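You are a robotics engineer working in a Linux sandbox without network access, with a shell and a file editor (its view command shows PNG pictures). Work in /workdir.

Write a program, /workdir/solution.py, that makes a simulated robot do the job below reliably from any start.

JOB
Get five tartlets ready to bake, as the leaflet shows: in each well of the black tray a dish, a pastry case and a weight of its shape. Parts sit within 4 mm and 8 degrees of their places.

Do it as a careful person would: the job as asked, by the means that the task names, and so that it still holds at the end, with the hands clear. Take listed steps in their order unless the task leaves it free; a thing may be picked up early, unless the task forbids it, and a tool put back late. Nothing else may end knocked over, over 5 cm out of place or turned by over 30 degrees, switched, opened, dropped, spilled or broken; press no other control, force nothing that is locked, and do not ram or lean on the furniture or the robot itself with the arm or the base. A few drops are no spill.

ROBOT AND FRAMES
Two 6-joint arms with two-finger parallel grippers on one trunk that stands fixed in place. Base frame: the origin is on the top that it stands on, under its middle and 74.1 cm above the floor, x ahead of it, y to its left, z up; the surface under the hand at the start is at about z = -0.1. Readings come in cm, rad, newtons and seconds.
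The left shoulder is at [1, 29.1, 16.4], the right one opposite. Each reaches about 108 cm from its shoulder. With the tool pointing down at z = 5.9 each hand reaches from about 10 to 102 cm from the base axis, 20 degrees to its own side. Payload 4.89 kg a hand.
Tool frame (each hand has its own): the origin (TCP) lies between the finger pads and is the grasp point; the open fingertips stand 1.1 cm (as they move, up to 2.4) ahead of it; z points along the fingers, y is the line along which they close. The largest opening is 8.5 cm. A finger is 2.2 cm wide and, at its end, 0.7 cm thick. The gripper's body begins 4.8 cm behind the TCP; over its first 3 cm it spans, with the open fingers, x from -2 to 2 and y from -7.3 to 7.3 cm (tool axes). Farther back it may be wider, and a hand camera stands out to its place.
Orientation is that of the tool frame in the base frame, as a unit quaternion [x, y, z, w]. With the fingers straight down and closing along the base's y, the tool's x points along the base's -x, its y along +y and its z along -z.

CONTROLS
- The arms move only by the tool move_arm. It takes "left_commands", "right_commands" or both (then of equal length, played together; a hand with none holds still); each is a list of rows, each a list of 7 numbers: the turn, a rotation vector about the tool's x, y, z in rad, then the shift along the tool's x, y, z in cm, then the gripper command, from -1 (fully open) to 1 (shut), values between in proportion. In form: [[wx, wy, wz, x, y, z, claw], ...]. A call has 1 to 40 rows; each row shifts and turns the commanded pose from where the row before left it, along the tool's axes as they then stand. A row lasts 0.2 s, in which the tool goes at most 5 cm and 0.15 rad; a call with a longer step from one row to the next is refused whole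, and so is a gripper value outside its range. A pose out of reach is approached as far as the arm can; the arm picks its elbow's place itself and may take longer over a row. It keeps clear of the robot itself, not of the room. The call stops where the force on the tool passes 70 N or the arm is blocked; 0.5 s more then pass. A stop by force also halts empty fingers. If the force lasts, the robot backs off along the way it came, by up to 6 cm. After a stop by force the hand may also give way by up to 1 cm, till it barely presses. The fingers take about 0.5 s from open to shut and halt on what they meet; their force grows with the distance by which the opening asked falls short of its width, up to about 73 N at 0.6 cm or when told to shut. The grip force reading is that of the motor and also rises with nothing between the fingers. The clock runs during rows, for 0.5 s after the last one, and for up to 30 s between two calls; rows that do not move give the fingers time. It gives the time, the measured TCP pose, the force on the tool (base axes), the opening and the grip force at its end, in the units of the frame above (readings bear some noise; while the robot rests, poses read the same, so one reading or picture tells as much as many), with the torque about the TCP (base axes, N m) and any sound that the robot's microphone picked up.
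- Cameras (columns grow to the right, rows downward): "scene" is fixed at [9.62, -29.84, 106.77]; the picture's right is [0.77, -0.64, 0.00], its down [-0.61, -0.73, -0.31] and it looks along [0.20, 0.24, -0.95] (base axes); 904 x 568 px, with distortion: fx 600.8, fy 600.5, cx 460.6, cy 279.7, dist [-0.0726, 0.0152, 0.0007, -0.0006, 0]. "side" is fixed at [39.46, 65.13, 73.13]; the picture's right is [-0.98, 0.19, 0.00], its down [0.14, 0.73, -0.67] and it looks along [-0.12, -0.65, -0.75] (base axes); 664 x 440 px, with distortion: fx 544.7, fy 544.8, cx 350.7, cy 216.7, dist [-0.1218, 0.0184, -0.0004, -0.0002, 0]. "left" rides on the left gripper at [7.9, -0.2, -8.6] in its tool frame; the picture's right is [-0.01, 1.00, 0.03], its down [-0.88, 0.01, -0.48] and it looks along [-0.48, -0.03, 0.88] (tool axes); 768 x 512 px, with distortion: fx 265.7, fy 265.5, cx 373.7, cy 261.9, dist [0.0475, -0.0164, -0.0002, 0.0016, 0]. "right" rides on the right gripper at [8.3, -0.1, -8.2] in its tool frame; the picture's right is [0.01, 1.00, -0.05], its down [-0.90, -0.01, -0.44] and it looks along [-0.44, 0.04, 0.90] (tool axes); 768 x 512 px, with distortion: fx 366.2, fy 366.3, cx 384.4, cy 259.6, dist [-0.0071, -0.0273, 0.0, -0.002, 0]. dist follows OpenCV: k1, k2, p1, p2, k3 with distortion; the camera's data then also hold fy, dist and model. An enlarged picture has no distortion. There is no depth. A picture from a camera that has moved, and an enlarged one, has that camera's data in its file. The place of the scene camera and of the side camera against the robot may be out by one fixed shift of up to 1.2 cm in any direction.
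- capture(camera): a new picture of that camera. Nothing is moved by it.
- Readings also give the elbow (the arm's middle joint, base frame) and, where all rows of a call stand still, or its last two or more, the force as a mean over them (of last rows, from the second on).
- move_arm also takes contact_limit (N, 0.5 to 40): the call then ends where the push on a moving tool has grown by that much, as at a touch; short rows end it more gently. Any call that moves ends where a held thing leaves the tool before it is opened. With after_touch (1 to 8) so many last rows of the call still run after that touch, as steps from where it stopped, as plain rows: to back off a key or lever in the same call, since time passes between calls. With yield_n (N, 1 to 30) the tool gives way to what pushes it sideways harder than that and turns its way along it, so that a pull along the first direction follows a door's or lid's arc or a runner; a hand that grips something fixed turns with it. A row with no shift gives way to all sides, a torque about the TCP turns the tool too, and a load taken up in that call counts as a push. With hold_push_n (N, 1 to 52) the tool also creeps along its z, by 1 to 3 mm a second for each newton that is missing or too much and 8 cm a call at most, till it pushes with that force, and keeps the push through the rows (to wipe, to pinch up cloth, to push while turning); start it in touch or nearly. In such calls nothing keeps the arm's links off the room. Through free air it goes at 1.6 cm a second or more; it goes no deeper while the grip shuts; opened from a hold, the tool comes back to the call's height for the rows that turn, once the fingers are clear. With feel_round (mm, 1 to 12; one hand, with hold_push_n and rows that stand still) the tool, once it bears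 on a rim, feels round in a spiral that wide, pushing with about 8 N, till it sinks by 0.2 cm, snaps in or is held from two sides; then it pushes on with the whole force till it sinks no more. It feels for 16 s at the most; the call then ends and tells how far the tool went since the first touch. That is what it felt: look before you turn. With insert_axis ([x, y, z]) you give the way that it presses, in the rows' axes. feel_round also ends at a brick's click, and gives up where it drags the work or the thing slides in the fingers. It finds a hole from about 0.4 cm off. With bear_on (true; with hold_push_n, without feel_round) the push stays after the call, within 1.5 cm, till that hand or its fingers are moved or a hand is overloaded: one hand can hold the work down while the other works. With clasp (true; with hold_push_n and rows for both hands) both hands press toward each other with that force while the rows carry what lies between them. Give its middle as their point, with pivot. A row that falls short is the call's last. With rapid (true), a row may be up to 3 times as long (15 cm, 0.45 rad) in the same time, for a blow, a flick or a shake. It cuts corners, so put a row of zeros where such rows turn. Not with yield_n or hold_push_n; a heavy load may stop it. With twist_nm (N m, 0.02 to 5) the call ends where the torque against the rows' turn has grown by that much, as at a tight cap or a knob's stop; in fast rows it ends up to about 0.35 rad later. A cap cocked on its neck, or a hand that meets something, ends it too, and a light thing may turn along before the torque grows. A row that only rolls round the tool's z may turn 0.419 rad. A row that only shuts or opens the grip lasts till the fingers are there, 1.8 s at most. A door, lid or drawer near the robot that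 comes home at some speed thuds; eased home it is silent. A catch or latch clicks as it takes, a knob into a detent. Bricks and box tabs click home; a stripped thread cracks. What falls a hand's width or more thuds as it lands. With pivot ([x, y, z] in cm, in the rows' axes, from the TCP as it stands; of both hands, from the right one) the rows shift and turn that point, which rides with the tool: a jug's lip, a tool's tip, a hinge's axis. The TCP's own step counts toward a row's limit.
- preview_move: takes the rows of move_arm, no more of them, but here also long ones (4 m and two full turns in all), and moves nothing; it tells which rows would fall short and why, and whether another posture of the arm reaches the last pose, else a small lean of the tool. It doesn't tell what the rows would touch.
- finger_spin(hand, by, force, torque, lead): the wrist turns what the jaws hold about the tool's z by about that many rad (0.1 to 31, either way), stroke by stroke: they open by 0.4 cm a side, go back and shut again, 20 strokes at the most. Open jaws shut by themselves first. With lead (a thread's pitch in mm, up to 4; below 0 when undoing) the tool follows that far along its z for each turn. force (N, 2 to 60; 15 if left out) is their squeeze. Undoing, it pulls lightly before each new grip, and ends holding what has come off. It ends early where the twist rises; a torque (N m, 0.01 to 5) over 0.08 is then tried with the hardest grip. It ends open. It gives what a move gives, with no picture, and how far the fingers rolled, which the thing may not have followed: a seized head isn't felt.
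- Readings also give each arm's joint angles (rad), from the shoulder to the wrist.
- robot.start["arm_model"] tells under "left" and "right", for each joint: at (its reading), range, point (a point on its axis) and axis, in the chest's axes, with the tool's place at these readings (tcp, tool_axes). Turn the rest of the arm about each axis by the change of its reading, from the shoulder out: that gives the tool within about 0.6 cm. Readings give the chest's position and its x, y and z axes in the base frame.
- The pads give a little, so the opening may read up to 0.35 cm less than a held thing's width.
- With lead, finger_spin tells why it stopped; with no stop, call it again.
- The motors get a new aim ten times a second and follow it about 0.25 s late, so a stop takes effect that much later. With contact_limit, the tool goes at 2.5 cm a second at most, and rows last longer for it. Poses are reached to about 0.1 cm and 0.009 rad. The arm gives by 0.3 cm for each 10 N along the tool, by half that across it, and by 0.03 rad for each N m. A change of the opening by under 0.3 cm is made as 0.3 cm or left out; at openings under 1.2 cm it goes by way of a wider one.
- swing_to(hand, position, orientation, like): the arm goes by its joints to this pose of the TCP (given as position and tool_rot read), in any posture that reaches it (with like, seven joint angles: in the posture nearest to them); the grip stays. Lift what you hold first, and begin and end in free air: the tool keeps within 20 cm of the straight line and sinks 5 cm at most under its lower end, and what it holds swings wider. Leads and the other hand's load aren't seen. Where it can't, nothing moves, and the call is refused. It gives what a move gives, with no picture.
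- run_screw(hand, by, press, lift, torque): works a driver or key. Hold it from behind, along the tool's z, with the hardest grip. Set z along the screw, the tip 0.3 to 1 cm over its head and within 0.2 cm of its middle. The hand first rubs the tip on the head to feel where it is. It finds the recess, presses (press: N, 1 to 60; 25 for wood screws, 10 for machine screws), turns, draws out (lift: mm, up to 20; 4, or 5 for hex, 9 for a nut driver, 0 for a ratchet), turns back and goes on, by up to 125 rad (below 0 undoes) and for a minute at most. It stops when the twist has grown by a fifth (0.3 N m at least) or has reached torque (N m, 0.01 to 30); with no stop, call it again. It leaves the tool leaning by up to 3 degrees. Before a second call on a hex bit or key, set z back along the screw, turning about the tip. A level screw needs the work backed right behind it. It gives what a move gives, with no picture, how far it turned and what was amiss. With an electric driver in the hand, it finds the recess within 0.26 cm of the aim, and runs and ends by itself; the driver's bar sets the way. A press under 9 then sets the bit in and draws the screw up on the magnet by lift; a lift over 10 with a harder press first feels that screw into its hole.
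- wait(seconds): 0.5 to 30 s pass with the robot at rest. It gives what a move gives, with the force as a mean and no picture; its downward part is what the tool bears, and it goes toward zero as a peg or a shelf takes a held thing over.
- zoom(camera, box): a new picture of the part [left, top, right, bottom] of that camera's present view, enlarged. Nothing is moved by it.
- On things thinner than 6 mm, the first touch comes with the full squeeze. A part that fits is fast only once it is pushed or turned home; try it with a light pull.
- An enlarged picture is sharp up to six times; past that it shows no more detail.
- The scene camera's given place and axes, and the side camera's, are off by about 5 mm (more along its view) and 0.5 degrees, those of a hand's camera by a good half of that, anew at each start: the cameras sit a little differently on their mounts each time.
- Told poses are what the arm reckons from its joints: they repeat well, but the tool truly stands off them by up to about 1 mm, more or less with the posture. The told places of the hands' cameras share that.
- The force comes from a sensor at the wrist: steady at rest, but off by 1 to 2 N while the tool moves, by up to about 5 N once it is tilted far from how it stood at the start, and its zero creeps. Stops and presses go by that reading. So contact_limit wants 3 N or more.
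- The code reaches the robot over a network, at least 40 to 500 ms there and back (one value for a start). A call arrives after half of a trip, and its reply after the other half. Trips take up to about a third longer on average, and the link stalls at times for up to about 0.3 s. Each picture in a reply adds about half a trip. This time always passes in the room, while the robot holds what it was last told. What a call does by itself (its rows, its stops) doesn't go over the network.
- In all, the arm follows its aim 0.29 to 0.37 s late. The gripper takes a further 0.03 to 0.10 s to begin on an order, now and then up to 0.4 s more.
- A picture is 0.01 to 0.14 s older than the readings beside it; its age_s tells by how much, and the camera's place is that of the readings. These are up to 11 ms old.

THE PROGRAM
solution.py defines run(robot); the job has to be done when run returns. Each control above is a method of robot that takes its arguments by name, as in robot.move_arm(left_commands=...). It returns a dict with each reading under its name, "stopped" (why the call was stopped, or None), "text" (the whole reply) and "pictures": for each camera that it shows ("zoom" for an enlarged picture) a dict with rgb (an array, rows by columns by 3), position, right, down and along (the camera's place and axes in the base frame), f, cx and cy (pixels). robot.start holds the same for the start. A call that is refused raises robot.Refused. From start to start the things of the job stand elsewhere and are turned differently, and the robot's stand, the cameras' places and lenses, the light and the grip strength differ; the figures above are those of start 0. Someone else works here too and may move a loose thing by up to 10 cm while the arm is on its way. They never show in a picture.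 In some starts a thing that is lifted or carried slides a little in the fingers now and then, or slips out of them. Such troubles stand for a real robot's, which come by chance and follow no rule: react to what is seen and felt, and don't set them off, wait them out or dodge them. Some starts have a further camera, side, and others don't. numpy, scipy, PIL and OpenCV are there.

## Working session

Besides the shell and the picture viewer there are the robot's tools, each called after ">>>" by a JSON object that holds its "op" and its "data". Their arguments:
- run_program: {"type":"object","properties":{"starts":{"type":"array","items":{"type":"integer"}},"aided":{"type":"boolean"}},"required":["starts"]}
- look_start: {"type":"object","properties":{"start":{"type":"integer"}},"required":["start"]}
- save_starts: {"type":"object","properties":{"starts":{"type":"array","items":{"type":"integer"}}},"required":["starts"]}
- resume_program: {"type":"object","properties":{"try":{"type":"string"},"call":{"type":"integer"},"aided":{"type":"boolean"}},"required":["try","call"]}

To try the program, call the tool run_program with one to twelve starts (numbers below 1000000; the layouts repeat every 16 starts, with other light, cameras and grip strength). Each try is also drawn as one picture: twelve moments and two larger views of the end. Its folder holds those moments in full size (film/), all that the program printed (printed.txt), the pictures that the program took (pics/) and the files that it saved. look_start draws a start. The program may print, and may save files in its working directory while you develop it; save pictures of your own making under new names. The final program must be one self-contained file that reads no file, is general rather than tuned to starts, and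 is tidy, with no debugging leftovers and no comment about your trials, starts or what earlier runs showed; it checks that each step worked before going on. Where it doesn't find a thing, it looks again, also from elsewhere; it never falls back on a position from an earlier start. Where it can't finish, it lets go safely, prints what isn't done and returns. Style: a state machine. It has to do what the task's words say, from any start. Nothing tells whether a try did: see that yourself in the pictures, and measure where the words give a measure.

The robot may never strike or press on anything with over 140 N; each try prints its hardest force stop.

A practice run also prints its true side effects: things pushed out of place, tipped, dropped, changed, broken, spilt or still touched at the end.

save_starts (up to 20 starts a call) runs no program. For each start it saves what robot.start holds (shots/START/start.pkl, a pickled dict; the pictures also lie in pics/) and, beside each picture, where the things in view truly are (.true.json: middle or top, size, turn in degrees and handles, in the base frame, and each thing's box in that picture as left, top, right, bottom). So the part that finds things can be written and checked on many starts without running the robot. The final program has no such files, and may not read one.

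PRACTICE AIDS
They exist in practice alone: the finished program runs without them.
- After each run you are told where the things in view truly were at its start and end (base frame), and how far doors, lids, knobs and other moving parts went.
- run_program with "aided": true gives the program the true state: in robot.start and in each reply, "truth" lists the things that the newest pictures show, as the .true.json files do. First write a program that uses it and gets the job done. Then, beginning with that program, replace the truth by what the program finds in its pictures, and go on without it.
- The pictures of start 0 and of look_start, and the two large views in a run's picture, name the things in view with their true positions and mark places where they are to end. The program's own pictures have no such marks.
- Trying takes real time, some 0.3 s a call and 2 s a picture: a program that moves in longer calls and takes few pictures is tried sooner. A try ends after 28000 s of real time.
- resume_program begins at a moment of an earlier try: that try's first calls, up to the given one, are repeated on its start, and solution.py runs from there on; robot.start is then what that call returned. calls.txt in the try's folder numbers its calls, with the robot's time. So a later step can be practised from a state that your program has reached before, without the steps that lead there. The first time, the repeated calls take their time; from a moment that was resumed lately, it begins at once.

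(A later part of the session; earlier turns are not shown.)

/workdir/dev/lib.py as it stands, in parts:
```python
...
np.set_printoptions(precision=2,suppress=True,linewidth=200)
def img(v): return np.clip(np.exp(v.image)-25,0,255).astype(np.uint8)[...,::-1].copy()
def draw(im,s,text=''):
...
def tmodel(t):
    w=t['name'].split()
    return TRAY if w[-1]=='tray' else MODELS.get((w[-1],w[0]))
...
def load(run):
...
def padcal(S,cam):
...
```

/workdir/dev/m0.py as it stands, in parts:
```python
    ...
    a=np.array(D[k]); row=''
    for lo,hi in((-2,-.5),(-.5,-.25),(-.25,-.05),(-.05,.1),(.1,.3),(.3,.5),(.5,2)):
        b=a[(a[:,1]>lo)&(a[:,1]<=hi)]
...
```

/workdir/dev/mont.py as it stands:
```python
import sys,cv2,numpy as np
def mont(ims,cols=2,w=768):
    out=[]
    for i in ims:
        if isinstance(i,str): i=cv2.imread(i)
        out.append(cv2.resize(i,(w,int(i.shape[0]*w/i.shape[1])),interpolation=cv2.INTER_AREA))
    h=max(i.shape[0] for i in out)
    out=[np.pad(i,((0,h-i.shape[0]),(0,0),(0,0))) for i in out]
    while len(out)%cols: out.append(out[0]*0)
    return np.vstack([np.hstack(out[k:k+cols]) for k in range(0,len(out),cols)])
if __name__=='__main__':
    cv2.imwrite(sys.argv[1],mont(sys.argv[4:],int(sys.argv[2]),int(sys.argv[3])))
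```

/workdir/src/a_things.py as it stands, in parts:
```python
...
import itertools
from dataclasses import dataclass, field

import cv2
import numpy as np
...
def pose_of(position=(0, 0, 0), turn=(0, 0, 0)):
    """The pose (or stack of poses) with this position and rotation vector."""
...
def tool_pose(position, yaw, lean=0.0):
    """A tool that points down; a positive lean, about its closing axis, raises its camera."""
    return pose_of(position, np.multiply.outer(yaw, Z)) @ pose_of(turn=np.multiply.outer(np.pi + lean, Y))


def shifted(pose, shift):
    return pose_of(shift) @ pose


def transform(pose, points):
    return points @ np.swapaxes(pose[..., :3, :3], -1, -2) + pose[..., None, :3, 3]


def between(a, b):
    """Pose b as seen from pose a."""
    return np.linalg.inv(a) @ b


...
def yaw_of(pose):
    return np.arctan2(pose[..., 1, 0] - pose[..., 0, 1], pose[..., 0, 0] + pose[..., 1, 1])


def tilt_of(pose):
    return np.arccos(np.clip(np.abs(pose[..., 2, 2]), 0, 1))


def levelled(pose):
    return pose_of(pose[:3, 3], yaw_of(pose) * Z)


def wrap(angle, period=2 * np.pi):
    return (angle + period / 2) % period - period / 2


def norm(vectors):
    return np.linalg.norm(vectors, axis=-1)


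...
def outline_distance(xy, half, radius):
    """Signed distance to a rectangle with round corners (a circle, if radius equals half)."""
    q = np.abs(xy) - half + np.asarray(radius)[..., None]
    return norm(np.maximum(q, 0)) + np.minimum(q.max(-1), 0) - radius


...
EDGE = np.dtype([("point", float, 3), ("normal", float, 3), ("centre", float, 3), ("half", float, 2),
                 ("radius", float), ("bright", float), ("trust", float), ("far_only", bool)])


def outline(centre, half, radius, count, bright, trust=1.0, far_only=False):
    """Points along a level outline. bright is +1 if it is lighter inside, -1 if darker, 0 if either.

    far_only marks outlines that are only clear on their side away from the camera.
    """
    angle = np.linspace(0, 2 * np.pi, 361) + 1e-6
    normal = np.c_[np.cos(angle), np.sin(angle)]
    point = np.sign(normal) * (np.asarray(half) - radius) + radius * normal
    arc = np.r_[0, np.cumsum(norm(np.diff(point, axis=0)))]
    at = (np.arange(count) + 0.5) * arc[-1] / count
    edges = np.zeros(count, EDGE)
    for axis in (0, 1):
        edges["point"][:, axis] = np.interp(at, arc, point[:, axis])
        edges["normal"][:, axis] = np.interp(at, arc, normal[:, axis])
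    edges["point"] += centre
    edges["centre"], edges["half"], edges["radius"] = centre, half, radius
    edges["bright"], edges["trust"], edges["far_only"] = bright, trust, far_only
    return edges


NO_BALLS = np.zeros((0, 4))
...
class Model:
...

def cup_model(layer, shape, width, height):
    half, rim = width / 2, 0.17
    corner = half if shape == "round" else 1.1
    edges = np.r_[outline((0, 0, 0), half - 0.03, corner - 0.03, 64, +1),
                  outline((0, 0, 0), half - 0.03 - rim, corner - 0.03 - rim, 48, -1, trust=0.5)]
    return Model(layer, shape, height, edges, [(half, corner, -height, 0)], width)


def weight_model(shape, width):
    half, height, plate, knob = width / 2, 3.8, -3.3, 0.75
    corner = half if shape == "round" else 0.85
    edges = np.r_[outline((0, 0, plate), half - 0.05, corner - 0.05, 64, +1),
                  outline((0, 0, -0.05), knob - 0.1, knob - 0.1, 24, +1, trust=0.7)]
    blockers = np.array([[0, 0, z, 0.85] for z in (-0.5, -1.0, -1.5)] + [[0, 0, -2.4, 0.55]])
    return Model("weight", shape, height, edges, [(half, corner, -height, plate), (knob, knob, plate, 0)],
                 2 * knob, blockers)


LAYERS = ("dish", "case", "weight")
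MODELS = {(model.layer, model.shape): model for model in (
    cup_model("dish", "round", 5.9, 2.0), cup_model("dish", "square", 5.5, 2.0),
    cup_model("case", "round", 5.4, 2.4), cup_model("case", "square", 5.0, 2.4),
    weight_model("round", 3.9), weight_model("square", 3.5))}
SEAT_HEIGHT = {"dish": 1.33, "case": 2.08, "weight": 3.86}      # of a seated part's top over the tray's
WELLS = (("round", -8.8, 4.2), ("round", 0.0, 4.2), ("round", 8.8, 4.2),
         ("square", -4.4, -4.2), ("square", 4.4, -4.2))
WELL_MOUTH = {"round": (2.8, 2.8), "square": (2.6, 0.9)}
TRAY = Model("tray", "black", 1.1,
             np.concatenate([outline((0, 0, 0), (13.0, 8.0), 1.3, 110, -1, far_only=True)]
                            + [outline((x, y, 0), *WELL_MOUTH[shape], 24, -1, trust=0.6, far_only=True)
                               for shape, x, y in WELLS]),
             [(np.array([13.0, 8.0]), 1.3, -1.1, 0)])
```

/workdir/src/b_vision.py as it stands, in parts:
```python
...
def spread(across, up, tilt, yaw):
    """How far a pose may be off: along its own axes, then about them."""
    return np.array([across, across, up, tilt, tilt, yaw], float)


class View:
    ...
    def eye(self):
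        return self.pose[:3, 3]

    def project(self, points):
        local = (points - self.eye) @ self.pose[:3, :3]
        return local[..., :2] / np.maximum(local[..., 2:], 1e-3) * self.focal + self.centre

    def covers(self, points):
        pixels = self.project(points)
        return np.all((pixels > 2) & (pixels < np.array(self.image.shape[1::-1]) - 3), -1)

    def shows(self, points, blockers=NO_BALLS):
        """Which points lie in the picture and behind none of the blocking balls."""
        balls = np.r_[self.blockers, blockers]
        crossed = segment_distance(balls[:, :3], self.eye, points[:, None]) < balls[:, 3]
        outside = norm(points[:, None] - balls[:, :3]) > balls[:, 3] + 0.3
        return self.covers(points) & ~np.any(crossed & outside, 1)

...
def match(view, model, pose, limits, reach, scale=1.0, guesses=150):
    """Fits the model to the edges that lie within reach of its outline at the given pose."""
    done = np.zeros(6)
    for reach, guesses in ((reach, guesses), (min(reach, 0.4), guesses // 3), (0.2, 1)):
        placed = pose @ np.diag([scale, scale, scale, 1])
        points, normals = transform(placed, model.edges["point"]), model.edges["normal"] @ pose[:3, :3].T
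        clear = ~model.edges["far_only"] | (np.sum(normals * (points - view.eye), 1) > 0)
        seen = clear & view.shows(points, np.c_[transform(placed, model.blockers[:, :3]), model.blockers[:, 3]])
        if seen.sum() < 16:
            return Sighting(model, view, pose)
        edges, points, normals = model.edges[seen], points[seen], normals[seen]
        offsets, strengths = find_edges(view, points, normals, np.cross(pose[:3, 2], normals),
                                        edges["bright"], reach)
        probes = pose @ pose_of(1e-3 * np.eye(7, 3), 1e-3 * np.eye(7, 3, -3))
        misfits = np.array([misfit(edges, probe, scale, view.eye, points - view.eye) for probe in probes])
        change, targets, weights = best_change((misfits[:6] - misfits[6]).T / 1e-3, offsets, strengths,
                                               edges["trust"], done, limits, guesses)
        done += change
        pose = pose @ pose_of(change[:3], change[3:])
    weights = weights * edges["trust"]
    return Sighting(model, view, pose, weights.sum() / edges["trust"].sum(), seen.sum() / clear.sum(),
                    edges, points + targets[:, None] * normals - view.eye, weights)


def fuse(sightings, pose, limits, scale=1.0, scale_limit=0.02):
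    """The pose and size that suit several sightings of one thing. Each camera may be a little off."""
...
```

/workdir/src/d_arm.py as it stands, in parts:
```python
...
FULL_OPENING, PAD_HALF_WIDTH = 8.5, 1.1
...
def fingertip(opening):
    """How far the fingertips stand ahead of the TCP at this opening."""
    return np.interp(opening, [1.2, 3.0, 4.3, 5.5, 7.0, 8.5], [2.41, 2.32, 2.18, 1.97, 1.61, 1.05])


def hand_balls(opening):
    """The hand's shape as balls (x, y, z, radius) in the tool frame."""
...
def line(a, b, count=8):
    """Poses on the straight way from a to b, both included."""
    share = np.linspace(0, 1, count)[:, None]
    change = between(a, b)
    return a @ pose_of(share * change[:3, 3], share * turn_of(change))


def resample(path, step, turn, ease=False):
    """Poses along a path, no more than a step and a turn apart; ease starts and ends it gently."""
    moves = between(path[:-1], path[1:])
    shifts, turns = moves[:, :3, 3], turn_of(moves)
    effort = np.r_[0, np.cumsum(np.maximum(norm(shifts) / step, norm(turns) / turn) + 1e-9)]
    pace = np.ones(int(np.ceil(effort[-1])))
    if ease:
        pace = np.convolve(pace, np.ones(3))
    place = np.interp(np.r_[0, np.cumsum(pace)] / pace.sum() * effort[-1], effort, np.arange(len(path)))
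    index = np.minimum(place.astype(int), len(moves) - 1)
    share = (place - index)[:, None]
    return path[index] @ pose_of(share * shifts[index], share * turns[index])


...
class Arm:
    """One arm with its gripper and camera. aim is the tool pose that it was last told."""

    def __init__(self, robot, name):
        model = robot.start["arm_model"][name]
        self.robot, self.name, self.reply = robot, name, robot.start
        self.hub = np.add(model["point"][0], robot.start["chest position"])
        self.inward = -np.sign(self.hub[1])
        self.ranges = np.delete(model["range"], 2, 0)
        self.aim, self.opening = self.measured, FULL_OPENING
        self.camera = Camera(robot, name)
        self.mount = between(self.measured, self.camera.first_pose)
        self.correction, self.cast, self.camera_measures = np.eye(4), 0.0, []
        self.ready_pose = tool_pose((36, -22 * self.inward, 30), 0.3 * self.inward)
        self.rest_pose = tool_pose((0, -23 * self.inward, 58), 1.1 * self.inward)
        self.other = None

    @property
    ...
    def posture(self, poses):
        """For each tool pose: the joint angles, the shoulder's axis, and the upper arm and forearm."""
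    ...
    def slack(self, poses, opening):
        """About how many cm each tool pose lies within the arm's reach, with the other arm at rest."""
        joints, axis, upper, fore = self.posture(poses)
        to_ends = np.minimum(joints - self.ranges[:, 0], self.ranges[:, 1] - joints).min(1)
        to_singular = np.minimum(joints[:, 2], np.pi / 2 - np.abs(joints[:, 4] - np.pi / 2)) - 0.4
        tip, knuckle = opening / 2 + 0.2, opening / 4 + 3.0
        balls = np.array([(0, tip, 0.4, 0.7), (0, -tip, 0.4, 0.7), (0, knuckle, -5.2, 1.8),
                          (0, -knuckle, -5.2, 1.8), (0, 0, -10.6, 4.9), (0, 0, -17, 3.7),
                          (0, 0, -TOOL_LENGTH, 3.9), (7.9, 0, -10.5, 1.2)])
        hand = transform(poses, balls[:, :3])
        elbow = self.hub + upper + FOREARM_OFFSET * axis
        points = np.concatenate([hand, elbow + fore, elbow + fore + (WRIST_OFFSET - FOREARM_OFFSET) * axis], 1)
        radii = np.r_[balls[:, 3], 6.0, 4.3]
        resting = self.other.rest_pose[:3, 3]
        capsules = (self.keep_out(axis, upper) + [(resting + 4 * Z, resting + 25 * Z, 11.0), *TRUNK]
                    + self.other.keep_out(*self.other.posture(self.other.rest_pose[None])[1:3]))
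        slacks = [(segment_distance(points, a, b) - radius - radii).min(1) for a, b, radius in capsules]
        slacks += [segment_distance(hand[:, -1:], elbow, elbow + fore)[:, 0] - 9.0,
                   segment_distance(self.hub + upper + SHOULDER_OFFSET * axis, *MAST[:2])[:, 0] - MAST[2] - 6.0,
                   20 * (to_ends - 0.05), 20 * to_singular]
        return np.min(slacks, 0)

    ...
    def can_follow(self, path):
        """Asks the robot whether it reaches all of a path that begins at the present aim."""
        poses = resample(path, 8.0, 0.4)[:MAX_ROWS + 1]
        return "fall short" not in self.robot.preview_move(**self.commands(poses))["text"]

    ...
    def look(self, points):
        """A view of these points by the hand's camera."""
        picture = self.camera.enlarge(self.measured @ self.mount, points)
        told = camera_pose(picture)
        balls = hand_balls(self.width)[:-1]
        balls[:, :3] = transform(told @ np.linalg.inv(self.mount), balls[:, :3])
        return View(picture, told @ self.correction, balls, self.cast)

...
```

```bash
cd /workdir && python3 - <<'E'
p='src/a_things.py'; s=open(p).read()
s=s.replace("from dataclasses import dataclass, field\n","from dataclasses import dataclass, field\nfrom enum import Enum, auto\n")
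s=s[:s.index('def cup_model')]+'''def cup_model(layer, shape, width, height):
    half = width / 2
    corner = half if shape == "round" else 1.1
    edges = np.r_[outline((0, 0, -0.15), half + 0.025, corner + 0.025, 64, +1),
                  outline((0, 0, -0.04), half - 0.23, corner - 0.23, 48, -1, trust=0.5)]
    return Model(layer, shape, height, edges, [(half, corner, -height, 0)], width)


def weight_model(shape, width):
    half, height, plate, knob = width / 2, 3.8, -3.0, 0.75
    corner = half if shape == "round" else 0.85
    edges = np.r_[outline((0, 0, plate), half - 0.03, corner - 0.03, 64, +1),
                  outline((0, 0, 0), knob - 0.09, knob - 0.09, 24, +1, trust=0.7)]
    blockers = np.array([[0, 0, z, 0.85] for z in (-0.5, -1.0, -1.5)] + [[0, 0, -2.4, 0.55]])
    return Model("weight", shape, height, edges, [(half, corner, -height, plate), (knob, knob, plate, 0)],
                 2 * knob, blockers)


def tray_model(filled=()):
    """The tray; what stands in the filled wells hides their edges, and some of its own."""
    mouths = [outline((x, y, 0), *WELL_MOUTH[shape], 24, -1, trust=0.6, far_only=True)
              for well, (shape, x, y) in enumerate(WELLS) if well not in filled]
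    edges = np.concatenate([outline((0, 0, 0), TRAY_HALF, 1.3, 110, -1, far_only=True), *mouths])
    blockers = np.reshape([(*WELLS[well][1:], 0.8, 3.1) for well in filled], (-1, 4))
    return Model("tray", "black", 1.1, edges, [(TRAY_HALF, 1.3, -1.1, 0)], blockers=blockers)


LAYERS = ("dish", "case", "weight")
MODELS = {(model.layer, model.shape): model for model in (
    cup_model("dish", "round", 5.9, 2.0), cup_model("dish", "square", 5.5, 2.0),
    cup_model("case", "round", 5.4, 2.4), cup_model("case", "square", 5.0, 2.4),
    weight_model("round", 3.9), weight_model("square", 3.5))}
SEAT_HEIGHT = {"dish": 1.33, "case": 2.08, "weight": 3.86}      # of a seated part's top over the tray's
WELLS = (("round", -8.8, 4.2), ("round", 0.0, 4.2), ("round", 8.8, 4.2),
         ("square", -4.4, -4.2), ("square", 4.4, -4.2))
WELL_MOUTH = {"round": (2.76, 2.76), "square": (2.57, 0.9)}     # half width and corner radius
TRAY_HALF = np.array([13.0, 8.0])
'''
open(p,'w').write(s)

p='src/d_arm.py'; s=open(p).read()
s=s.replace("""                   20 * (to_ends - 0.05), 20 * to_singular]""","""                   20 * (to_ends - 0.05), 20 * to_singular, points[:, -2:, 2].min(1) - 14.0]""")
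s=s.replace("        self.other = None\n","        self.other, self.load = None, NO_BALLS\n")
s=s.replace("balls = hand_balls(self.width)[:-1]\n","balls = np.r_[hand_balls(self.width)[:-1], self.load]\n")
s=s.replace('''def resample(''','''def arch(a, b, bend, long_way, count=28):
    """Poses on a bent way from one tool pose to another; the tool turns the short or the long way round."""
    share = np.linspace(0, 1, count)[:, None]
    tilts = [np.cross(pose[:3, 2], Z) / np.sinc(tilt_of(pose) / np.pi) for pose in (a, b)]
    first, last = (yaw_of(pose_of(turn=-tilt) @ pose @ pose_of(turn=np.pi * Y)) for tilt, pose in zip(tilts, (a, b)))
    turn = wrap(last - first)
    turn -= long_way * np.copysign(2 * np.pi, turn)
    positions = a[:3, 3] + share * (b - a)[:3, 3] + np.sin(np.pi * share) ** 0.7 * bend
    return (pose_of(positions, tilts[0] + share * (tilts[1] - tilts[0]))
            @ tool_pose((0, 0, 0), first + share[:, 0] * turn))


def resample(''')
s=s.replace('''    """One arm with its gripper and camera. aim is the tool pose that it was last told."""''','''    """One arm with its gripper and camera.

    aim is the tool pose that it was last told; load is a ball round what it holds, in the tool frame.
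    """''')
open(p,'w').write(s)
E
cat > src/c_find.py <<'E'


# ---------------------------------------------------------------------------------------------
# Finding things
# ---------------------------------------------------------------------------------------------

LEAST_SCORE = 0.42
PASTRY_WARMTH = 0.22


def propose(view, model, area, count):
    """Level poses within the area at which the view, seen from above, has edges like the model's."""
    is_tray = model.layer == "tray"
    cell = 0.3 if is_tray else 0.12
    turns = np.radians({"round": [0], "square": range(0, 90, 10)}.get(model.shape, range(0, 360, 4)))
    edges = model.edges[(model.edges["trust"] == 1) | is_tray][::2]
    margin = int(norm(edges["point"][:, :2]).max() / cell) + 2
    xs, ys = (np.arange(low - margin * cell, high + margin * cell, cell) for low, high in area.T)
    top = model.height + (-0.5 if is_tray else 0.3)
    grid = np.stack(np.broadcast_arrays(xs[:, None], ys, top + edges["point"][0, 2]), -1)
    by_x, by_y = np.gradient(cv2.GaussianBlur(view.colours(grid), (0, 0), 0.8), axis=(0, 1))
    doubled = np.sum((by_x + 1j * by_y) ** 2, -1) * view.covers(grid)
    doubled /= np.abs(doubled) + 0.04 * np.sqrt(np.abs(doubled)) + 1e-9
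    channels = [cv2.dilate(np.maximum(np.real(doubled * np.exp(-2j * np.pi * k / 12)), 0).astype(np.float32),
                           np.ones((3, 3))) ** 2 for k in range(12)]
    rows, columns = len(xs) - 2 * margin, len(ys) - 2 * margin
    best, best_turn = np.zeros((2, rows, columns), np.float32)
    for turn in turns:
        offsets = np.rint(transform(pose_of(turn=turn * Z), edges["point"])[:, :2] / cell).astype(int) + margin
        kinds = np.rint((np.arctan2(edges["normal"][:, 1], edges["normal"][:, 0]) + turn) * 12 / np.pi).astype(int)
        score = sum(channels[kind % 12][i:i + rows, j:j + columns] for (i, j), kind in zip(offsets, kinds))
        best_turn[score > best] = turn
        best = np.maximum(best, score)
    peaks = np.argwhere((best == maximum_filter(best, int(3 / cell))) & (best > 0.12 * len(edges)))
    peaks = sorted(peaks, key=lambda peak: -best[tuple(peak)])[:count]
    return [pose_of((xs[i + margin], ys[j + margin], top), best_turn[i, j] * Z) for i, j in peaks]


def warmth(sighting):
    """How much more red than blue the thing is within its main outline; about 0 for white and grey."""
    edges, view = sighting.model.edges[sighting.model.edges["trust"] == 1], sighting.view
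    inside = np.concatenate([edges["centre"] + share * (edges["point"] - edges["centre"]) for share in (0.5, 0.75)])
    points = transform(sighting.pose, inside)
    shown = view.shows(points)
    colours = view.colours(points[shown] if shown.any() else points)
    return np.percentile(colours[:, 0] - colours[:, 2], 65) - view.cast


def convincing(sighting, least_visible):
    return (sighting.visible > least_visible and sighting.score > LEAST_SCORE
            and (warmth(sighting) > PASTRY_WARMTH) == (sighting.model.layer == "case"))


def detect(view, models, area):
    """Sightings of all things of these models that the view shows within the area."""
    found = []
    for model in models:
        count, limits = (2, spread(0.6, 1.0, 0.005, 0.05)) if model.layer == "tray" else (8, spread(0.6, 1.2, 0.2, 0.1))
        sightings = [match(view, model, pose, limits, 0.9) for pose in propose(view, model, area, count)]
        found += [sighting for sighting in sightings if convincing(sighting, 0.7)]
    return found


@dataclass(eq=False)
class Thing:
    """A part or the tray. It keeps its sightings since it last moved, and the grasps that failed on it."""
    model: Model
    pose: np.ndarray
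    scale: float = 1.0
    sightings: list = field(default_factory=list)
    failed_grasps: list = field(default_factory=list)

    @property
    def evidence(self):
        return sum(sighting.score - 0.35 for sighting in self.sightings)

    @property
    def middle(self):
        return transform(self.pose, self.model.edges["centre"][:1])[0]

    def surroundings(self, margin):
        """The corners of a box round it."""
        half = np.max(self.model.half) + margin
        return self.pose[:3, 3] + list(itertools.product((-half, half), (-half, half), (-self.model.height, 0)))

    def gap_to(self, sighting):
        """How far from this thing the sighting seems to be."""
        seen = transform(sighting.pose, sighting.model.edges["centre"][:1])[0]
        return norm(sighting.view.slide(seen, self.middle[2]) - self.middle)

    def settle(self):
        """Works out the pose and size from the sightings. What is nearly level is taken as level."""
        size_limit = 0.015 if len(self.sightings) > 2 else 0.003
        pose, scale = fuse(self.sightings, levelled(self.pose), spread(1, 1, 0.3, 0.2), self.scale, size_limit)
        if tilt_of(pose) < 0.09:
            pose, scale = fuse(self.sightings, levelled(pose), spread(1, 1, 5e-4, 0.2), self.scale, size_limit)
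        self.pose, self.scale = pose, scale

    def track(self, view):
        """Looks for the thing near its known pose, and refines that. Tells whether it is there."""
        is_tray = self.model.layer == "tray"
        limits = spread(0.4, 0.1, 0.002, 0.03) if is_tray else spread(0.4, 0.4, 0.12, 0.12)
        sighting = match(view, self.model, self.pose, limits, 0.9, self.scale)
        if not convincing(sighting, 0.2 if is_tray else 0.4):
            return False
        moves = transform(sighting.pose, sighting.edges["point"]) - transform(self.pose, sighting.edges["point"])
        if self.gap_to(sighting) > 0.4 or np.median(norm(moves[:, :2])) > 0.5:
            self.pose, self.sightings = sighting.pose, []
        self.sightings = self.sightings[-4:] + [sighting]
        self.settle()
        return True


def gather(sightings):
    """The things behind sightings from several views, the surest first. No two parts share a place."""
    things = []
    for sighting in sorted(sightings, key=lambda sighting: -sighting.score):
        same = [thing for thing in things if thing.model is sighting.model and thing.gap_to(sighting) < 2.0]
        if not same:
            things.append(Thing(sighting.model, sighting.pose, sightings=[sighting]))
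        elif all(other.view is not sighting.view for other in same[0].sightings):
            if sighting.model.layer != "tray" or abs(yaw_of(between(same[0].pose, sighting.pose))) < 0.1:
                same[0].sightings.insert(0, sighting)
    kept = []
    for thing in sorted(things, key=lambda thing: -thing.evidence):
        rivals = [other for other in kept if (other.model.layer == "tray") == (thing.model.layer == "tray")]
        if all(other.gap_to(thing.sightings[-1]) > 2.0 for other in rivals):
            kept.append(thing)
    return kept
E
cat > src/e_plan.py <<'E'


# ---------------------------------------------------------------------------------------------
# What is on the table, and how the hands get at it
# ---------------------------------------------------------------------------------------------

GRIP_DEPTH = {"dish": 1.15, "case": 0.95, "weight": 1.5}        # of the fingertips under a part's top
LEANS = (0.0, 0.2, 0.4, 0.55, 0.7, 0.85, -0.2, -0.4)
WIDE_GAP, NARROW_GAP = 1.7, 0.9                                 # by which the fingers open past a part


class Bench:
    """The tray, the loose parts, and for each well the parts that are seated in it."""

    def __init__(self):
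        self.tray, self.loose, self.stacks = None, [], [[] for _ in WELLS]
        self.far_edge = -np.inf

    @property
    def seated(self):
        return [part for stack in self.stacks for part in stack]

    @property
    def layer(self):
        """The lowest layer that some well still lacks, or None."""
        return (*LAYERS, None)[min(map(len, self.stacks))]

    def lacking(self, model):
        """How many parts of this model are not accounted for."""
        return (sum(shape == model.shape for shape, _, _ in WELLS)
                - sum(part.model is model for part in self.loose + self.seated))

    def add(self, part):
        self.loose.append(part)
        self.far_edge = max(self.far_edge, part.middle[0] + part.model.half)

    def wells_for(self, model):
        return [well for well, stack in enumerate(self.stacks)
                if WELLS[well][0] == model.shape and len(stack) == LAYERS.index(model.layer)]

    def seat(self, well, layer):
        return self.tray.pose @ pose_of((*np.multiply(WELLS[well][1:], self.tray.scale), SEAT_HEIGHT[layer]))

    def tray_as_filled(self):
        return tray_model([well for well, stack in enumerate(self.stacks) if stack])

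    def carry_along(self, former_pose):
        """Moves the seated parts as the tray has moved from its former pose."""
        for part in self.seated:
            part.pose = self.tray.pose @ between(former_pose, part.pose)

    def track_tray(self, view):
        former_pose, self.tray.model = self.tray.pose, self.tray_as_filled()
        found = self.tray.track(view)
        self.carry_along(former_pose)
        return found

    def replace_tray(self, tray):
        former, self.tray = self.tray, tray
        if self.seated:
            if abs(yaw_of(between(former.pose, tray.pose))) > np.pi / 2:
                tray.pose, tray.sightings = tray.pose @ pose_of(turn=np.pi * Z), []
            self.carry_along(former.pose)

    def clearance(self, poses, balls, ignore=()):
        """For each pose: how far balls that ride with it stay from the parts and from unknown ground.

        Unknown ground, where the leaflet stands, begins past the farthest part and falls back with height.
        """
        points = transform(poses, balls[:, :3])
        gaps = self.far_edge + 2.5 + 0.35 * points[..., 2] - points[..., 0]
        low = points[..., 2] - balls[:, 3] < 10
        near, nearest = points[low], gaps[low]
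        for part in self.loose + self.seated:
            if part not in ignore and norm(near - part.middle).min(initial=99) < 12:
                local = transform(np.linalg.inv(part.pose), near)
                for half, radius, bottom, top in part.model.solids:
                    beside = outline_distance(local[:, :2], half * part.scale, radius * part.scale)
                    beyond = np.maximum(local[:, 2] - top, bottom - local[:, 2])
                    nearest = np.minimum(nearest, np.maximum(beside, beyond))
        gaps[low] = nearest
        return (gaps - balls[:, 3]).min(-1)

    def headroom(self, poses, balls):
        """For each pose: how far the balls stay over the tray's top, which no board exceeds."""
        return (transform(poses, balls[:, :3])[..., 2] - balls[:, 3]).min(-1) - self.tray.pose[2, 3]


def spins_of(model):
    """The turns about its axis after which a part is the same."""
    return pose_of(turn=np.outer(np.radians(range(0, 360, 15 if model.shape == "round" else 90)), Z))


def holds_of(model):
    """The ways to hold a part from one side, as tool poses in its frame, and what each of them costs."""
    slides = (0.0, -0.9, 0.9) if model.shape == "square" and model.layer != "weight" else (0.0,)
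    holds, costs = [], []
    for lean, slide, share in itertools.product(LEANS, slides, (1.0, 0.8, 0.64)):
        contact = -0.45 * np.clip(lean / 0.5, -1, 1)
        overlap = (share * GRIP_DEPTH[model.layer] - (PAD_HALF_WIDTH - abs(contact)) * abs(np.sin(lean))) / np.cos(lean)
        if overlap > 0.42:
            holds.append(tool_pose((slide, 0, 0), 0.0, lean)
                         @ pose_of((-contact, 0, overlap - fingertip(model.grip_width))))
            costs.append(max(1.2 * lean, -3 * lean) + 0.8 * abs(slide) + 2 * (1 - share) + 4 * max(0.6 - overlap, 0))
    return np.array(holds), np.array(costs)


def way_in(pose, axis):
    """The tool's poses over a part, just short of it and at it; axis is the part's own."""
    near = shifted(pose, 2.6 * axis)
    return np.array([near @ pose_of(-4.5 * Z), near, pose])


def pose_costs(bench, arm, poses, axis, width, gap, ignore):
    """What it costs to shut or open the hand at each pose: infinite where it can't get there."""
    ways = way_in(poses.reshape(-1, 4, 4), axis)
    balls = np.r_[hand_balls(width), hand_balls(width + gap)]
    slack = np.min([arm.slack(stage, width + gap) for stage in ways], 0)
    clearance = bench.clearance(ways[1:], balls, ignore).min(0)
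    joints = arm.posture(ways[2])[0]
    costs = (0.15 * np.maximum(3 - slack, 0) ** 2 + 2 * np.maximum(1 - clearance, 0) ** 2
             + 0.06 * joints[:, 5] ** 2 + 0.5 * tilt_of(ways[2]))
    possible = (slack > -0.8) & (clearance > 0.1) & (bench.headroom(ways[2], balls) > 0)
    return np.where(possible, costs, np.inf).reshape(poses.shape[:-2])


def placings(bench, arm, part, holds):
    """The wells that are free for a part, and the costs of setting it down, by well, spin and hold."""
    model, wells, costs = part.model, [], []
    body = np.c_[model.edges["point"], np.zeros(len(model.edges))]
    for well in bench.wells_for(model):
        seat, ignore = bench.seat(well, model.layer), [part, *bench.stacks[well]]
        if bench.clearance(line(shifted(seat, 4 * Z), seat), body, ignore).min() > 0.1:
            wells.append(well)
            costs.append(pose_costs(bench, arm, seat @ spins_of(model)[:, None] @ holds, Z,
                                    model.grip_width * part.scale, NARROW_GAP, ignore))
    return wells, np.reshape(costs, (len(wells), len(spins_of(model)), len(holds)))


@dataclass(eq=False)
class Grasp:
    """A way to pick a part up. hold is the tool's pose in the part's frame."""
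    cost: float
    arm: Arm
    part: Thing
    hold: np.ndarray
    opening: float

    @property
    def way(self):
        return way_in(self.part.pose @ self.hold, self.part.pose[:3, 2])


def grasps_of(bench, arm, part, count=25):
    """The best grasps by which this arm can both pick the part up and set it into a free well."""
    holds, costs = holds_of(part.model)
    costs = costs + placings(bench, arm, part, holds)[1].min((0, 1), initial=np.inf)
    holds = spins_of(part.model)[:, None] @ holds
    poses, width = part.pose @ holds, part.model.grip_width * part.scale
    for failed in part.failed_grasps:
        costs = costs + 2 * np.exp(-4 * np.sum((poses - failed)[..., :3, :3] ** 2, (-1, -2)))
    grasps = []
    for gap, extra in ((WIDE_GAP, 0.0), (NARROW_GAP, 0.6)):
        total = (costs + extra + pose_costs(bench, arm, poses, part.pose[:3, 2], width, gap, [part])).ravel()
        grasps += [Grasp(total[i], arm, part, holds.reshape(-1, 4, 4)[i], width + gap)
                   for i in np.argsort(total)[:count] if np.isfinite(total[i])]
    return grasps


def route(bench, arm, way):
    """A clear path from the arm's aim to the start of a way that the arm can then follow, or None."""
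    balls = np.r_[hand_balls(arm.opening), arm.load]
    rated = []
    for ahead, aside, up, long_way in itertools.product((0, 5, 12, 20), (0, -7, 7), (0, 2.5, 6, 12), (False, True)):
        path = arch(arm.aim, way[0], np.array([ahead, aside, up]), long_way)
        margins = [arm.slack(path, arm.opening)] + ([bench.clearance(path, balls)] if bench.tray else [])
        shortfall = sum(max(min(margin[0], margin[-1], 1.5) - margin.min(), 0) for margin in margins)
        if shortfall < 1.3:
            rated.append((30 * shortfall + ahead + abs(aside) + up + 20 * long_way, path))
    for _, path in sorted(rated, key=lambda entry: entry[0])[:4]:
        if arm.can_follow(np.r_[path, way]):
            return path
    return None
E
sed -i 's/^def img(v)/TRAY=tray_model()\ndef img(v)/' dev/lib.py
cd dev && cat > d2.py <<'E'
from lib import *
from multiprocessing import Pool
def job(d):
    L,S=load(d); out=[]; cal={c:padcal(S,c) for c in('left','right')}
    T=[t for s in S for t in s.truth if tmodel(t)]; T=list({tuple(t['centre']):t for t in T}.values()); G=[]
    for s in S:
        if s.tag!='survey': continue
        v=s.view(cal[s.cam][0]); v.cast=cal[s.cam][1]
        G+=detect(v,[TRAY,*MODELS.values()],np.array([[4,v.eye[1]-32],[56,v.eye[1]+32]]))
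    t0=time.time(); used=set()
    for th in gather(G):
        th.settle(); c=transform(th.pose,np.array([[0,0,-th.model.height/2]]))[0]
        t=min([t for t in T if tmodel(t) is th.model],key=lambda t:norm(t['centre']-c)); e=c-t['centre']
        dy=0 if th.model.shape=='round' else np.degrees(wrap(yaw_of(th.pose)-np.radians(t['yaw']),np.pi/2 if th.model is not TRAY else 2*np.pi))
        row=np.r_[e,np.degrees(tilt_of(th.pose))-t['tilt'],dy,(th.scale-1)*100,len(th.sightings),th.evidence]
        if norm(e)>0.45 or abs(row[3])>4 or len(th.sightings)<2: print(d[-2:],th.model.name,c,t['tilt'],row)
        if norm(e)<1.5: out.append((th.model.name,row)); used.add(tuple(t['centre']))
    print(d[-2:],len(used),round(time.time()-t0,1))
    return out
with Pool(2) as p: R=sum(p.map(job,sorted(glob.glob('/workdir/runs/00[67]_*'))),[])
for n in sorted({r[0] for r in R}):
    a=np.array([r[1] for r in R if r[0]==n]); print(f'{n:14}',a.mean(0),a.std(0)[:6],a[:,7].min().round(2))
E
export OMP_NUM_THREADS=1 OPENBLAS_NUM_THREADS=1; python3 d2.py
```

```text
34 round case [ 29.18 -53.66   1.71] 19 [ 0.08 -0.06  0.21 -0.85  0.    0.    1.    0.34]
34 round weight [32.24 67.48  1.45] 0 [-5.86 64.98 -1.15  0.    0.    0.    1.    0.19]
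34 black tray [ 26.81 -13.3    0.57] 0 [  0.31  -3.5    0.27   0.   179.61   0.02   2.     0.19]
34 black tray [ 27.49 -18.75   0.19] 0 [ 0.99 -8.95 -0.11  0.   -0.4  -0.    1.    0.08]
34 square case [20.97  7.32  1.51] 0 [  4.37 -20.88  -0.39  22.97  22.13  -0.     1.     0.08]
34 16 1.1
35 round weight [ 43.29 -10.91   2.36] 0 [ 0.09 -0.01 -0.24  0.    0.    0.    1.    0.51]
35 round dish [26.81 43.03  1.05] 20 [  0.01  -0.07  -0.35 -10.56   0.     0.07   2.     0.51]
35 16 1.1
36 16 1.2
37 round weight [ 40.43 -11.2    1.91] 0 [-0.07 -0.1  -0.49  0.    0.    0.09  3.    1.41]
37 round weight [41.56  8.35  1.91] 0 [-0.04  0.05 -0.49  0.    0.    0.24  3.    1.27]
37 round dish [ 29.9  -29.41   1.07] 0 [-0.2  -0.01 -0.43  0.    0.    0.12  3.    1.14]
37 square case [ 14.99 -16.82  -0.07] 16 [ -0.71  -0.12  -1.37 -15.99  -0.49   0.82   4.     0.86]
37 square dish [33.35 38.66  1.03] 0 [ 0.05  0.06 -0.47  0.   -0.   -0.04  2.    0.76]
37 15 1.2
43 round weight [39.83 16.03  1.92] 24 [ 0.13 -0.07  0.12 -4.81  0.   -0.53  4.    1.27]
43 16 1.1
45 round weight [45.11 -9.79  2.33] 0 [ 0.21  0.01 -0.17  0.    0.    0.    1.    0.46]
45 16 1.2
black tray     [ 0.03 -0.02 -0.06  0.   -0.08  0.16  3.45  1.02] [0.06 0.05 0.12 0.   0.25 0.2 ] 0.73
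round case     [ 0.04 -0.02  0.07 -0.03  0.    0.14  3.27  1.41] [0.08 0.09 0.13 0.15 0.   0.22] 0.34
round dish     [ 0.02 -0.01 -0.04 -0.56  0.   -0.04  3.    1.2 ] [0.08 0.08 0.13 1.9  0.   0.2 ] 0.51
round weight   [ 0.04 -0.03 -0.09 -0.21  0.   -0.09  3.3   1.49] [0.08 0.06 0.18 0.86 0.   0.54] 0.46
square case    [ 0.05 -0.04  0.04  0.01 -0.08 -0.    3.    1.08] [0.06 0.08 0.09 0.03 0.39 0.19] 0.71
square dish    [ 0.01  0.02 -0.11 -0.32  0.02 -0.29  3.    0.98] [0.11 0.06 0.14 1.   0.35 0.33] 0.63
square weight  [ 0.07 -0.02 -0.14 -0.79 -0.11  0.02  3.77  1.71] [0.1  0.05 0.16 3.63 0.47 0.61] 0.63
```

```bash
cd /workdir/dev && python3 - <<'E'
s=open('d2.py').read()
s=s.replace("if norm(e)>0.45 or abs(row[3])>4 or len(th.sightings)<2: print(d[-2:],th.model.name,c,t['tilt'],row)","""if norm(e)>0.55 or abs(row[3])>4:
            print(d[-2:],th.model.name,c,t['tilt'],row,flush=True)
            if th.model is not TRAY and norm(e)<3:
                for g in th.sightings: out.append(('im',crop(g,f'{g.score:.2f} {np.degrees(tilt_of(g.pose)):.0f}')))""").replace("round(time.time()-t0,1))","round(time.time()-t0,1),end='; ',flush=True)")
s=s.replace("for n in sorted","ims=[r[1] for r in R if r[0]=='im']; R=[r for r in R if r[0]!='im']; print()\nif ims: cv2.imwrite('a.png',mont(ims,6,260))\nfor n in sorted")
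open('d2.py','w').write(s)
open('lib.py','a').write('''
def crop(g,text='',size=400,dots=True):
    v=g.view; c=v.project(transform(g.pose,g.model.edges['centre'][:1]))[0]; h=(np.max(g.model.half)+1.5)*v.focal/((g.pose[:3,3]-v.eye)@v.pose[:3,2]); k=size/2/h
    M=np.array([[k,0,size/2-k*c[0]],[0,k,size/2-k*c[1]]]); im=cv2.warpAffine(img(v),M,(size,size),flags=cv2.INTER_CUBIC)
    if g.edges is not None and dots:
        for p,w,t in zip(v.project(transform(g.pose,g.edges['point']))*k+M[:,2],g.weights,g.edges['trust']):
            cv2.circle(im,tuple((p*16).round().astype(int)),24,(0,255,0) if w/t>0.35 else (0,0,255),-1,cv2.LINE_AA,4)
    cv2.putText(im,text,(4,22),0,0.7,(0,0,0),4); cv2.putText(im,text,(4,22),0,0.7,(0,255,255),2)
    return im
''')
E
export OMP_NUM_THREADS=1 OPENBLAS_NUM_THREADS=1; python3 d2.py | head -20
```

```text
34 round weight [32.24 67.48  1.45] 0 [-5.86 64.98 -1.15  0.    0.    0.    1.    0.19]
34 black tray [ 26.81 -13.3    0.57] 0 [  0.31  -3.5    0.27   0.   179.61   0.02   2.     0.19]
34 black tray [ 27.49 -18.75   0.19] 0 [ 0.99 -8.95 -0.11  0.   -0.4  -0.    1.    0.08]
34 square case [20.97  7.32  1.51] 0 [  4.37 -20.88  -0.39  22.97  22.13  -0.     1.     0.08]
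34 16 1.1; 12 square weight [38.92 19.95  1.64] 27 [  0.42  -0.05  -0.06 -17.42   1.08   0.63   4.     0.63]
12 square dish [21.18 37.27  1.31] 19 [ 0.18  0.07  0.31 -4.18  0.35  0.38  4.    0.63]
12 square case [46.34 36.39  1.91] 0 [  8.34 -11.41   0.41  24.16 -26.16   0.     1.     0.07]
12 16 1.4; 35 round dish [26.81 43.03  1.05] 20 [  0.01  -0.07  -0.35 -10.56   0.     0.07   2.     0.51]
35 16 1.1; 33 round weight [26.45 68.12  0.78] 0 [-12.45  62.72  -1.72   0.     0.    -0.01   1.     0.29]
33 round weight [16.94 71.07  1.95] 0 [-21.96  65.67  -0.55  20.2    0.     0.01   1.     0.1 ]
33 16 1.1; 36 16 1.1; 39 round weight [46.06 75.    0.24] 0 [ 4.86 63.7  -1.66  0.    0.   -0.05  1.    0.15]
39 16 1.1; 37 square case [ 14.99 -16.82  -0.07] 16 [ -0.71  -0.12  -1.37 -15.99  -0.49   0.82   4.     0.86]
37 15 1.2; 42 square weight [16.66 28.41  2.89] 0 [-18.44  21.81  -0.01  13.14  26.95   0.01   1.     0.08]
42 16 1.2; 43 round weight [39.83 16.03  1.92] 24 [ 0.13 -0.07  0.12 -4.81  0.   -0.53  4.    1.27]
43 16 1.1; 46 16 1.2; 45 16 1.1; 
black tray     [ 0.03 -0.02 -0.06  0.   -0.08  0.16  3.45  1.02] [0.06 0.05 0.12 0.   0.25 0.2 ] 0.73
round case     [ 0.04 -0.02  0.07 -0.03  0.    0.14  3.27  1.41] [0.08 0.09 0.13 0.15 0.   0.22] 0.34
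round dish     [ 0.02 -0.01 -0.04 -0.56  0.   -0.04  3.    1.2 ] [0.08 0.08 0.13 1.9  0.   0.2 ] 0.51
round weight   [ 0.04 -0.03 -0.09 -0.21  0.   -0.09  3.3   1.49] [0.08 0.06 0.18 0.86 0.   0.54] 0.46
square case    [ 0.05 -0.04  0.04  0.01 -0.08 -0.    3.    1.08] [0.06 0.08 0.09 0.03 0.39 0.19] 0.71
```

View /workdir/dev/a.png

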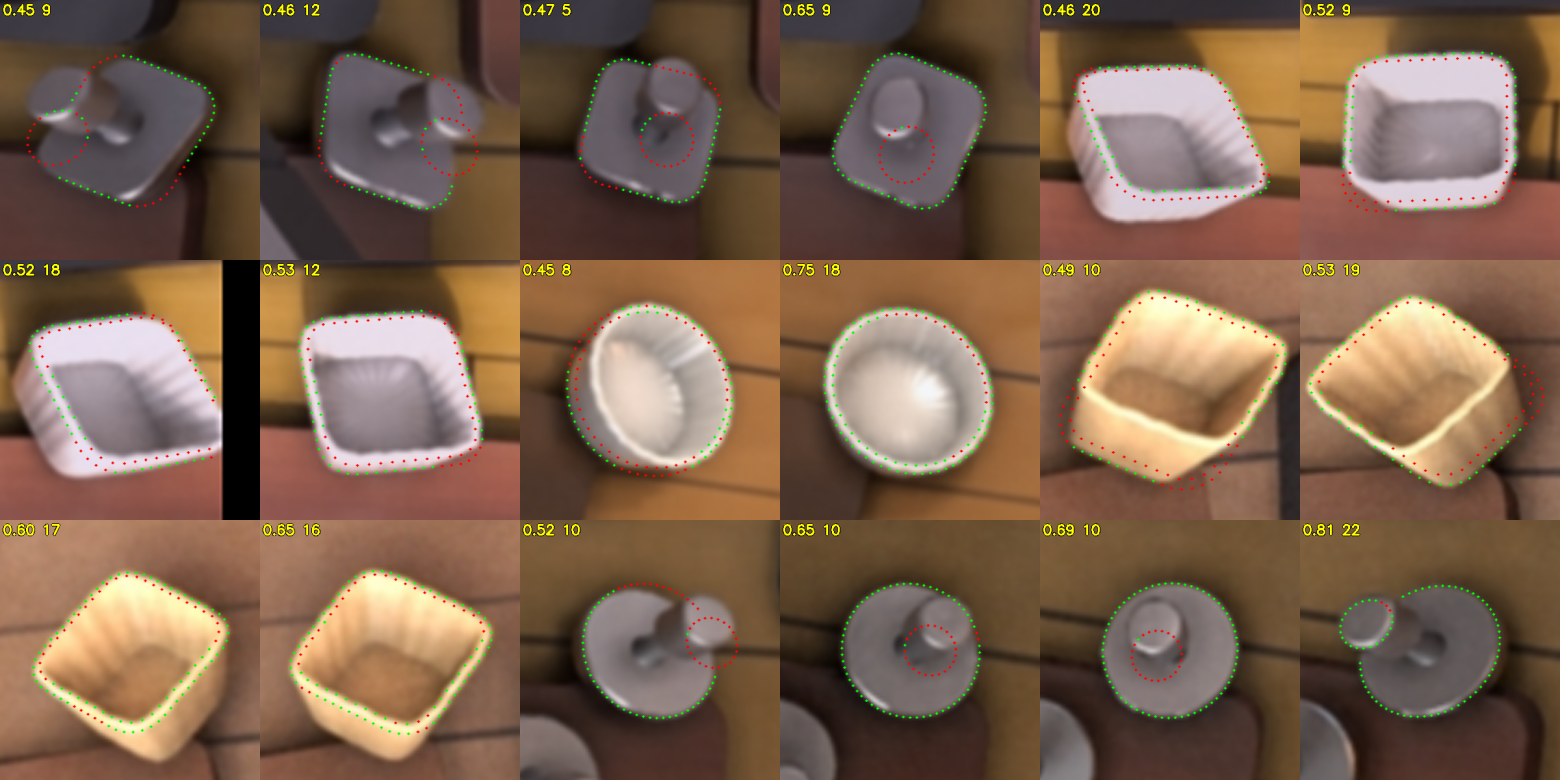

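```bash
cd /workdir && python3 - <<'E'
p='src/a_things.py'; s=open(p).read()
s=s.replace('("far_only", bool)])\n','("slopes", float, 2)])\nALL_ROUND, FAR_SIDE = (-np.inf, np.inf), (0.0, np.inf)\n')
s=s.replace("trust=1.0, far_only=False","trust=1.0, slopes=ALL_ROUND")
s=s.replace("    far_only marks outlines that are only clear on their side away from the camera.\n","    A point counts while the line of sight, going down, runs outward over it within the range of slopes.\n")
s=s.replace('edges["far_only"] = bright, trust, far_only','edges["slopes"] = bright, trust, slopes').replace("far_only=True","slopes=FAR_SIDE")
s=s.replace("""48, -1, trust=0.5)]""","""48, -1, trust=0.5),
                  outline((0, 0, -height), half - 0.55, corner - 0.55, 48, 0, trust=0.7, slopes=(-np.inf, -0.45))]""")
open(p,'w').write(s)
p='src/b_vision.py'; s=open(p).read()
s=s.replace("""        clear = ~model.edges["far_only"] | (np.sum(normals * (points - view.eye), 1) > 0)
""","""        slope = np.sum(normals * (points - view.eye), 1) / np.maximum((view.eye - points) @ pose[:3, 2], 1e-3)
        clear = (slope > model.edges["slopes"][:, 0]) & (slope < model.edges["slopes"][:, 1])
""")
open(p,'w').write(s)
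p='src/c_find.py'; s=open(p).read()
s=s.replace('''    def track(self, view):''','''    def refit(self):
        """Fits a part anew to its views, from level and from a tilt to each side, and keeps the best fit."""
        def matches(pose, limits, reach):
            found = [match(sighting.view, self.model, pose, limits, reach, self.scale, 60) for sighting in self.sightings]
            return [sighting for sighting in found if sighting.score > 0.3] or self.sightings

        upright = pose_of(-self.model.edges["centre"][0], yaw_of(self.pose) * Z)
        tilts = [0 * Z] + [0.35 * (np.cos(angle) * X + np.sin(angle) * Y) for angle in np.arange(8) * np.pi / 4]
        fits = [matches(pose_of(self.middle, tilt) @ upright, spread(0.5, 0.5, 0.06, 0.1), 0.8) for tilt in tilts]
        self.sightings = max(fits, key=lambda fit: sum(sighting.score for sighting in fit))
        self.settle()
        self.sightings = matches(self.pose, spread(0.2, 0.3, 0.03, 0.03), 0.35)
        self.settle()

    def track(self, view):''')
s=s.replace("""        self.sightings = self.sightings[-4:] + [sighting]
        self.settle()
""","""        self.sightings = self.sightings[-4:] + [sighting]
        self.settle()
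        if len(self.sightings) <= 2 and not is_tray:
            self.refit()
""")
open(p,'w').write(s)
E
cd dev; export OMP_NUM_THREADS=1 OPENBLAS_NUM_THREADS=1; sed -i 's/th.settle();/th.settle() if th.model is TRAY else th.refit();/' d2.py; sed -i 's/for lo,hi in((-2,-.5),/for lo,hi in((-2,-.7),(-.7,-.5),/' m0.py; python3 m0.py | grep -E "(case|dish|weight) +[0-9]"; python3 d2.py
```

```text
round case     2.15 0  +0.01(0.4) -0.06(0.5) -0.04(0.6)                                                       
round case     2.47 0  +0.01(0.8) -0.02(0.8) +0.00(0.8) -0.01(0.8) -0.01(0.7) -0.02(0.6) -0.03(0.5) -0.00(0.3)
round case     2.72 0  +0.02(0.8) -0.01(0.8) +0.03(0.8) +0.02(0.9) +0.01(0.9) +0.01(0.8) +0.01(0.8) +0.03(0.8)
round dish      2.4 0  -0.03(0.7) +0.03(0.7) +0.03(0.6)                                                       
round dish     2.72 0  -0.04(0.6) -0.00(0.6) -0.03(0.6) -0.06(0.4) +0.01(0.4) -0.02(0.4) +0.01(0.3) -0.02(0.2)
round dish     2.98 0  -0.03(0.9) +0.00(0.9) +0.02(0.9) -0.00(0.9) +0.01(0.9) -0.00(0.9) +0.01(0.9) +0.01(0.9)
round weight   0.66 0                        +0.01(0.7) -0.03(0.6) -0.01(0.5) +0.04(0.5) +0.08(0.5)           
round weight   1.92 0                        -0.02(0.9) -0.04(0.8) -0.02(0.8) +0.01(0.9) +0.02(0.8)           
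square case    1.95 0  -0.14(0.5) -0.06(0.4) -0.03(0.5)                                                       
square case    1.95 1             -0.08(0.0)                                                                  
square case    2.27 0  -0.07(0.8) +0.04(0.8) -0.05(0.7) -0.04(0.6) -0.03(0.5) -0.04(0.5) +0.01(0.4) +0.03(0.2)
square case    2.27 1  -0.03(0.7) -0.11(0.6) -0.07(0.5) -0.06(0.4) -0.10(0.3) -0.05(0.3) -0.04(0.1) +0.10(0.1)
square case    2.52 0  -0.05(0.8) +0.04(0.8) -0.00(0.8) -0.01(0.8) +0.01(0.8) -0.01(0.8) +0.04(0.8) +0.02(0.8)
square case    2.52 1  +0.06(0.7) -0.02(0.7) +0.04(0.7) +0.06(0.8) -0.00(0.8) +0.03(0.8) +0.02(0.8) +0.04(0.8)
square dish     2.2 0  +0.09(0.6) -0.02(0.6) -0.05(0.5)                                                       
square dish     2.2 1                                                                                         
square dish    2.52 0  +0.03(0.5) -0.06(0.5) -0.03(0.5) -0.09(0.4) -0.03(0.3) -0.03(0.2) -0.00(0.2) +0.00(0.1)
square dish    2.52 1                        -0.14(0.1) -0.11(0.1) -0.12(0.0) -0.06(0.0) +0.11(0.0) +0.06(0.1)
square dish    2.78 0  +0.09(0.8) -0.01(0.8) +0.01(0.8) -0.02(0.8) -0.01(0.8) -0.05(0.8) -0.02(0.8) -0.01(0.8)
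square dish    2.78 1             +0.08(0.8) -0.03(0.8) -0.04(0.7) -0.06(0.7) -0.01(0.7) -0.04(0.7) -0.08(0.6)
square weight  0.66 0                        -0.00(0.7) -0.01(0.6) -0.03(0.5) +0.00(0.6) +0.04(0.6)           
square weight  1.72 0  -0.07(0.9)            -0.03(0.9) -0.01(0.9) -0.02(0.8) -0.01(0.8) +0.02(0.8)           
square weight  1.72 1                        -0.02(0.8) -0.03(0.8) -0.02(0.8) +0.01(0.8) +0.03(0.8)           
34 round weight [32.23 67.53  1.37] 0 [-5.87 65.03 -1.23  0.    0.    0.01  1.    0.19]
34 black tray [ 26.81 -13.3    0.57] 0 [  0.31  -3.5    0.27   0.   179.61   0.02   2.     0.19]
34 black tray [ 27.49 -18.75   0.19] 0 [ 0.99 -8.95 -0.11  0.   -0.4  -0.    1.    0.08]
34 16 7.4; 12 16 9.1; 35 16 7.4; 33 round weight [26.44 68.14  0.74] 0 [-12.46  62.74  -1.76   0.     0.    -0.01   1.     0.31]
33 round weight [16.98 71.01  2.03] 0 [-21.92  65.61  -0.47  20.39   0.     0.01   1.     0.1 ]
33 16 7.8; 36 16 7.7; 39 round weight [46.24 75.38 -0.23] 0 [ 5.04 64.08 -2.13  0.    0.   -0.06  1.    0.25]
39 16 7.6; 37 16 7.6; 42 square weight [17.05 27.96  3.75] 0 [-18.05  21.36   0.85   0.    30.7    0.03   1.     0.08]
42 square dish [ 27.33 -11.36   2.3 ] 13 [ 11.63 -41.16   0.7   -1.43  17.45   0.02   1.     0.08]
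42 16 8.0; 43 16 6.9; 46 16 7.0; 45 16 7.2; 
black tray     [ 0.03 -0.02 -0.06  0.   -0.08  0.16  3.45  1.02] [0.06 0.05 0.12 0.   0.25 0.2 ] 0.73
round case     [ 0.04 -0.02  0.06 -0.04  0.    0.1   3.27  1.38] [0.09 0.09 0.15 0.25 0.   0.25] 0.35
round dish     [ 0.02 -0.01 -0.02 -0.24  0.   -0.02  3.    1.2 ] [0.08 0.07 0.13 0.72 0.   0.25] 0.66
round weight   [ 0.04 -0.03 -0.09 -0.11  0.   -0.1   3.3   1.5 ] [0.08 0.06 0.18 0.39 0.   0.69] 0.45
square case    [ 0.05 -0.04  0.03 -0.04 -0.17 -0.09  3.09  1.08] [0.06 0.08 0.09 0.14 0.47 0.28] 0.69
square dish    [ 0.02  0.01 -0.08 -0.11  0.02 -0.4   3.    0.97] [0.1  0.06 0.13 0.53 0.35 0.4 ] 0.49
square weight  [ 0.06 -0.02 -0.12 -0.12 -0.24 -0.03  3.77  1.73] [0.07 0.05 0.16 0.54 0.56 0.78] 0.76
```

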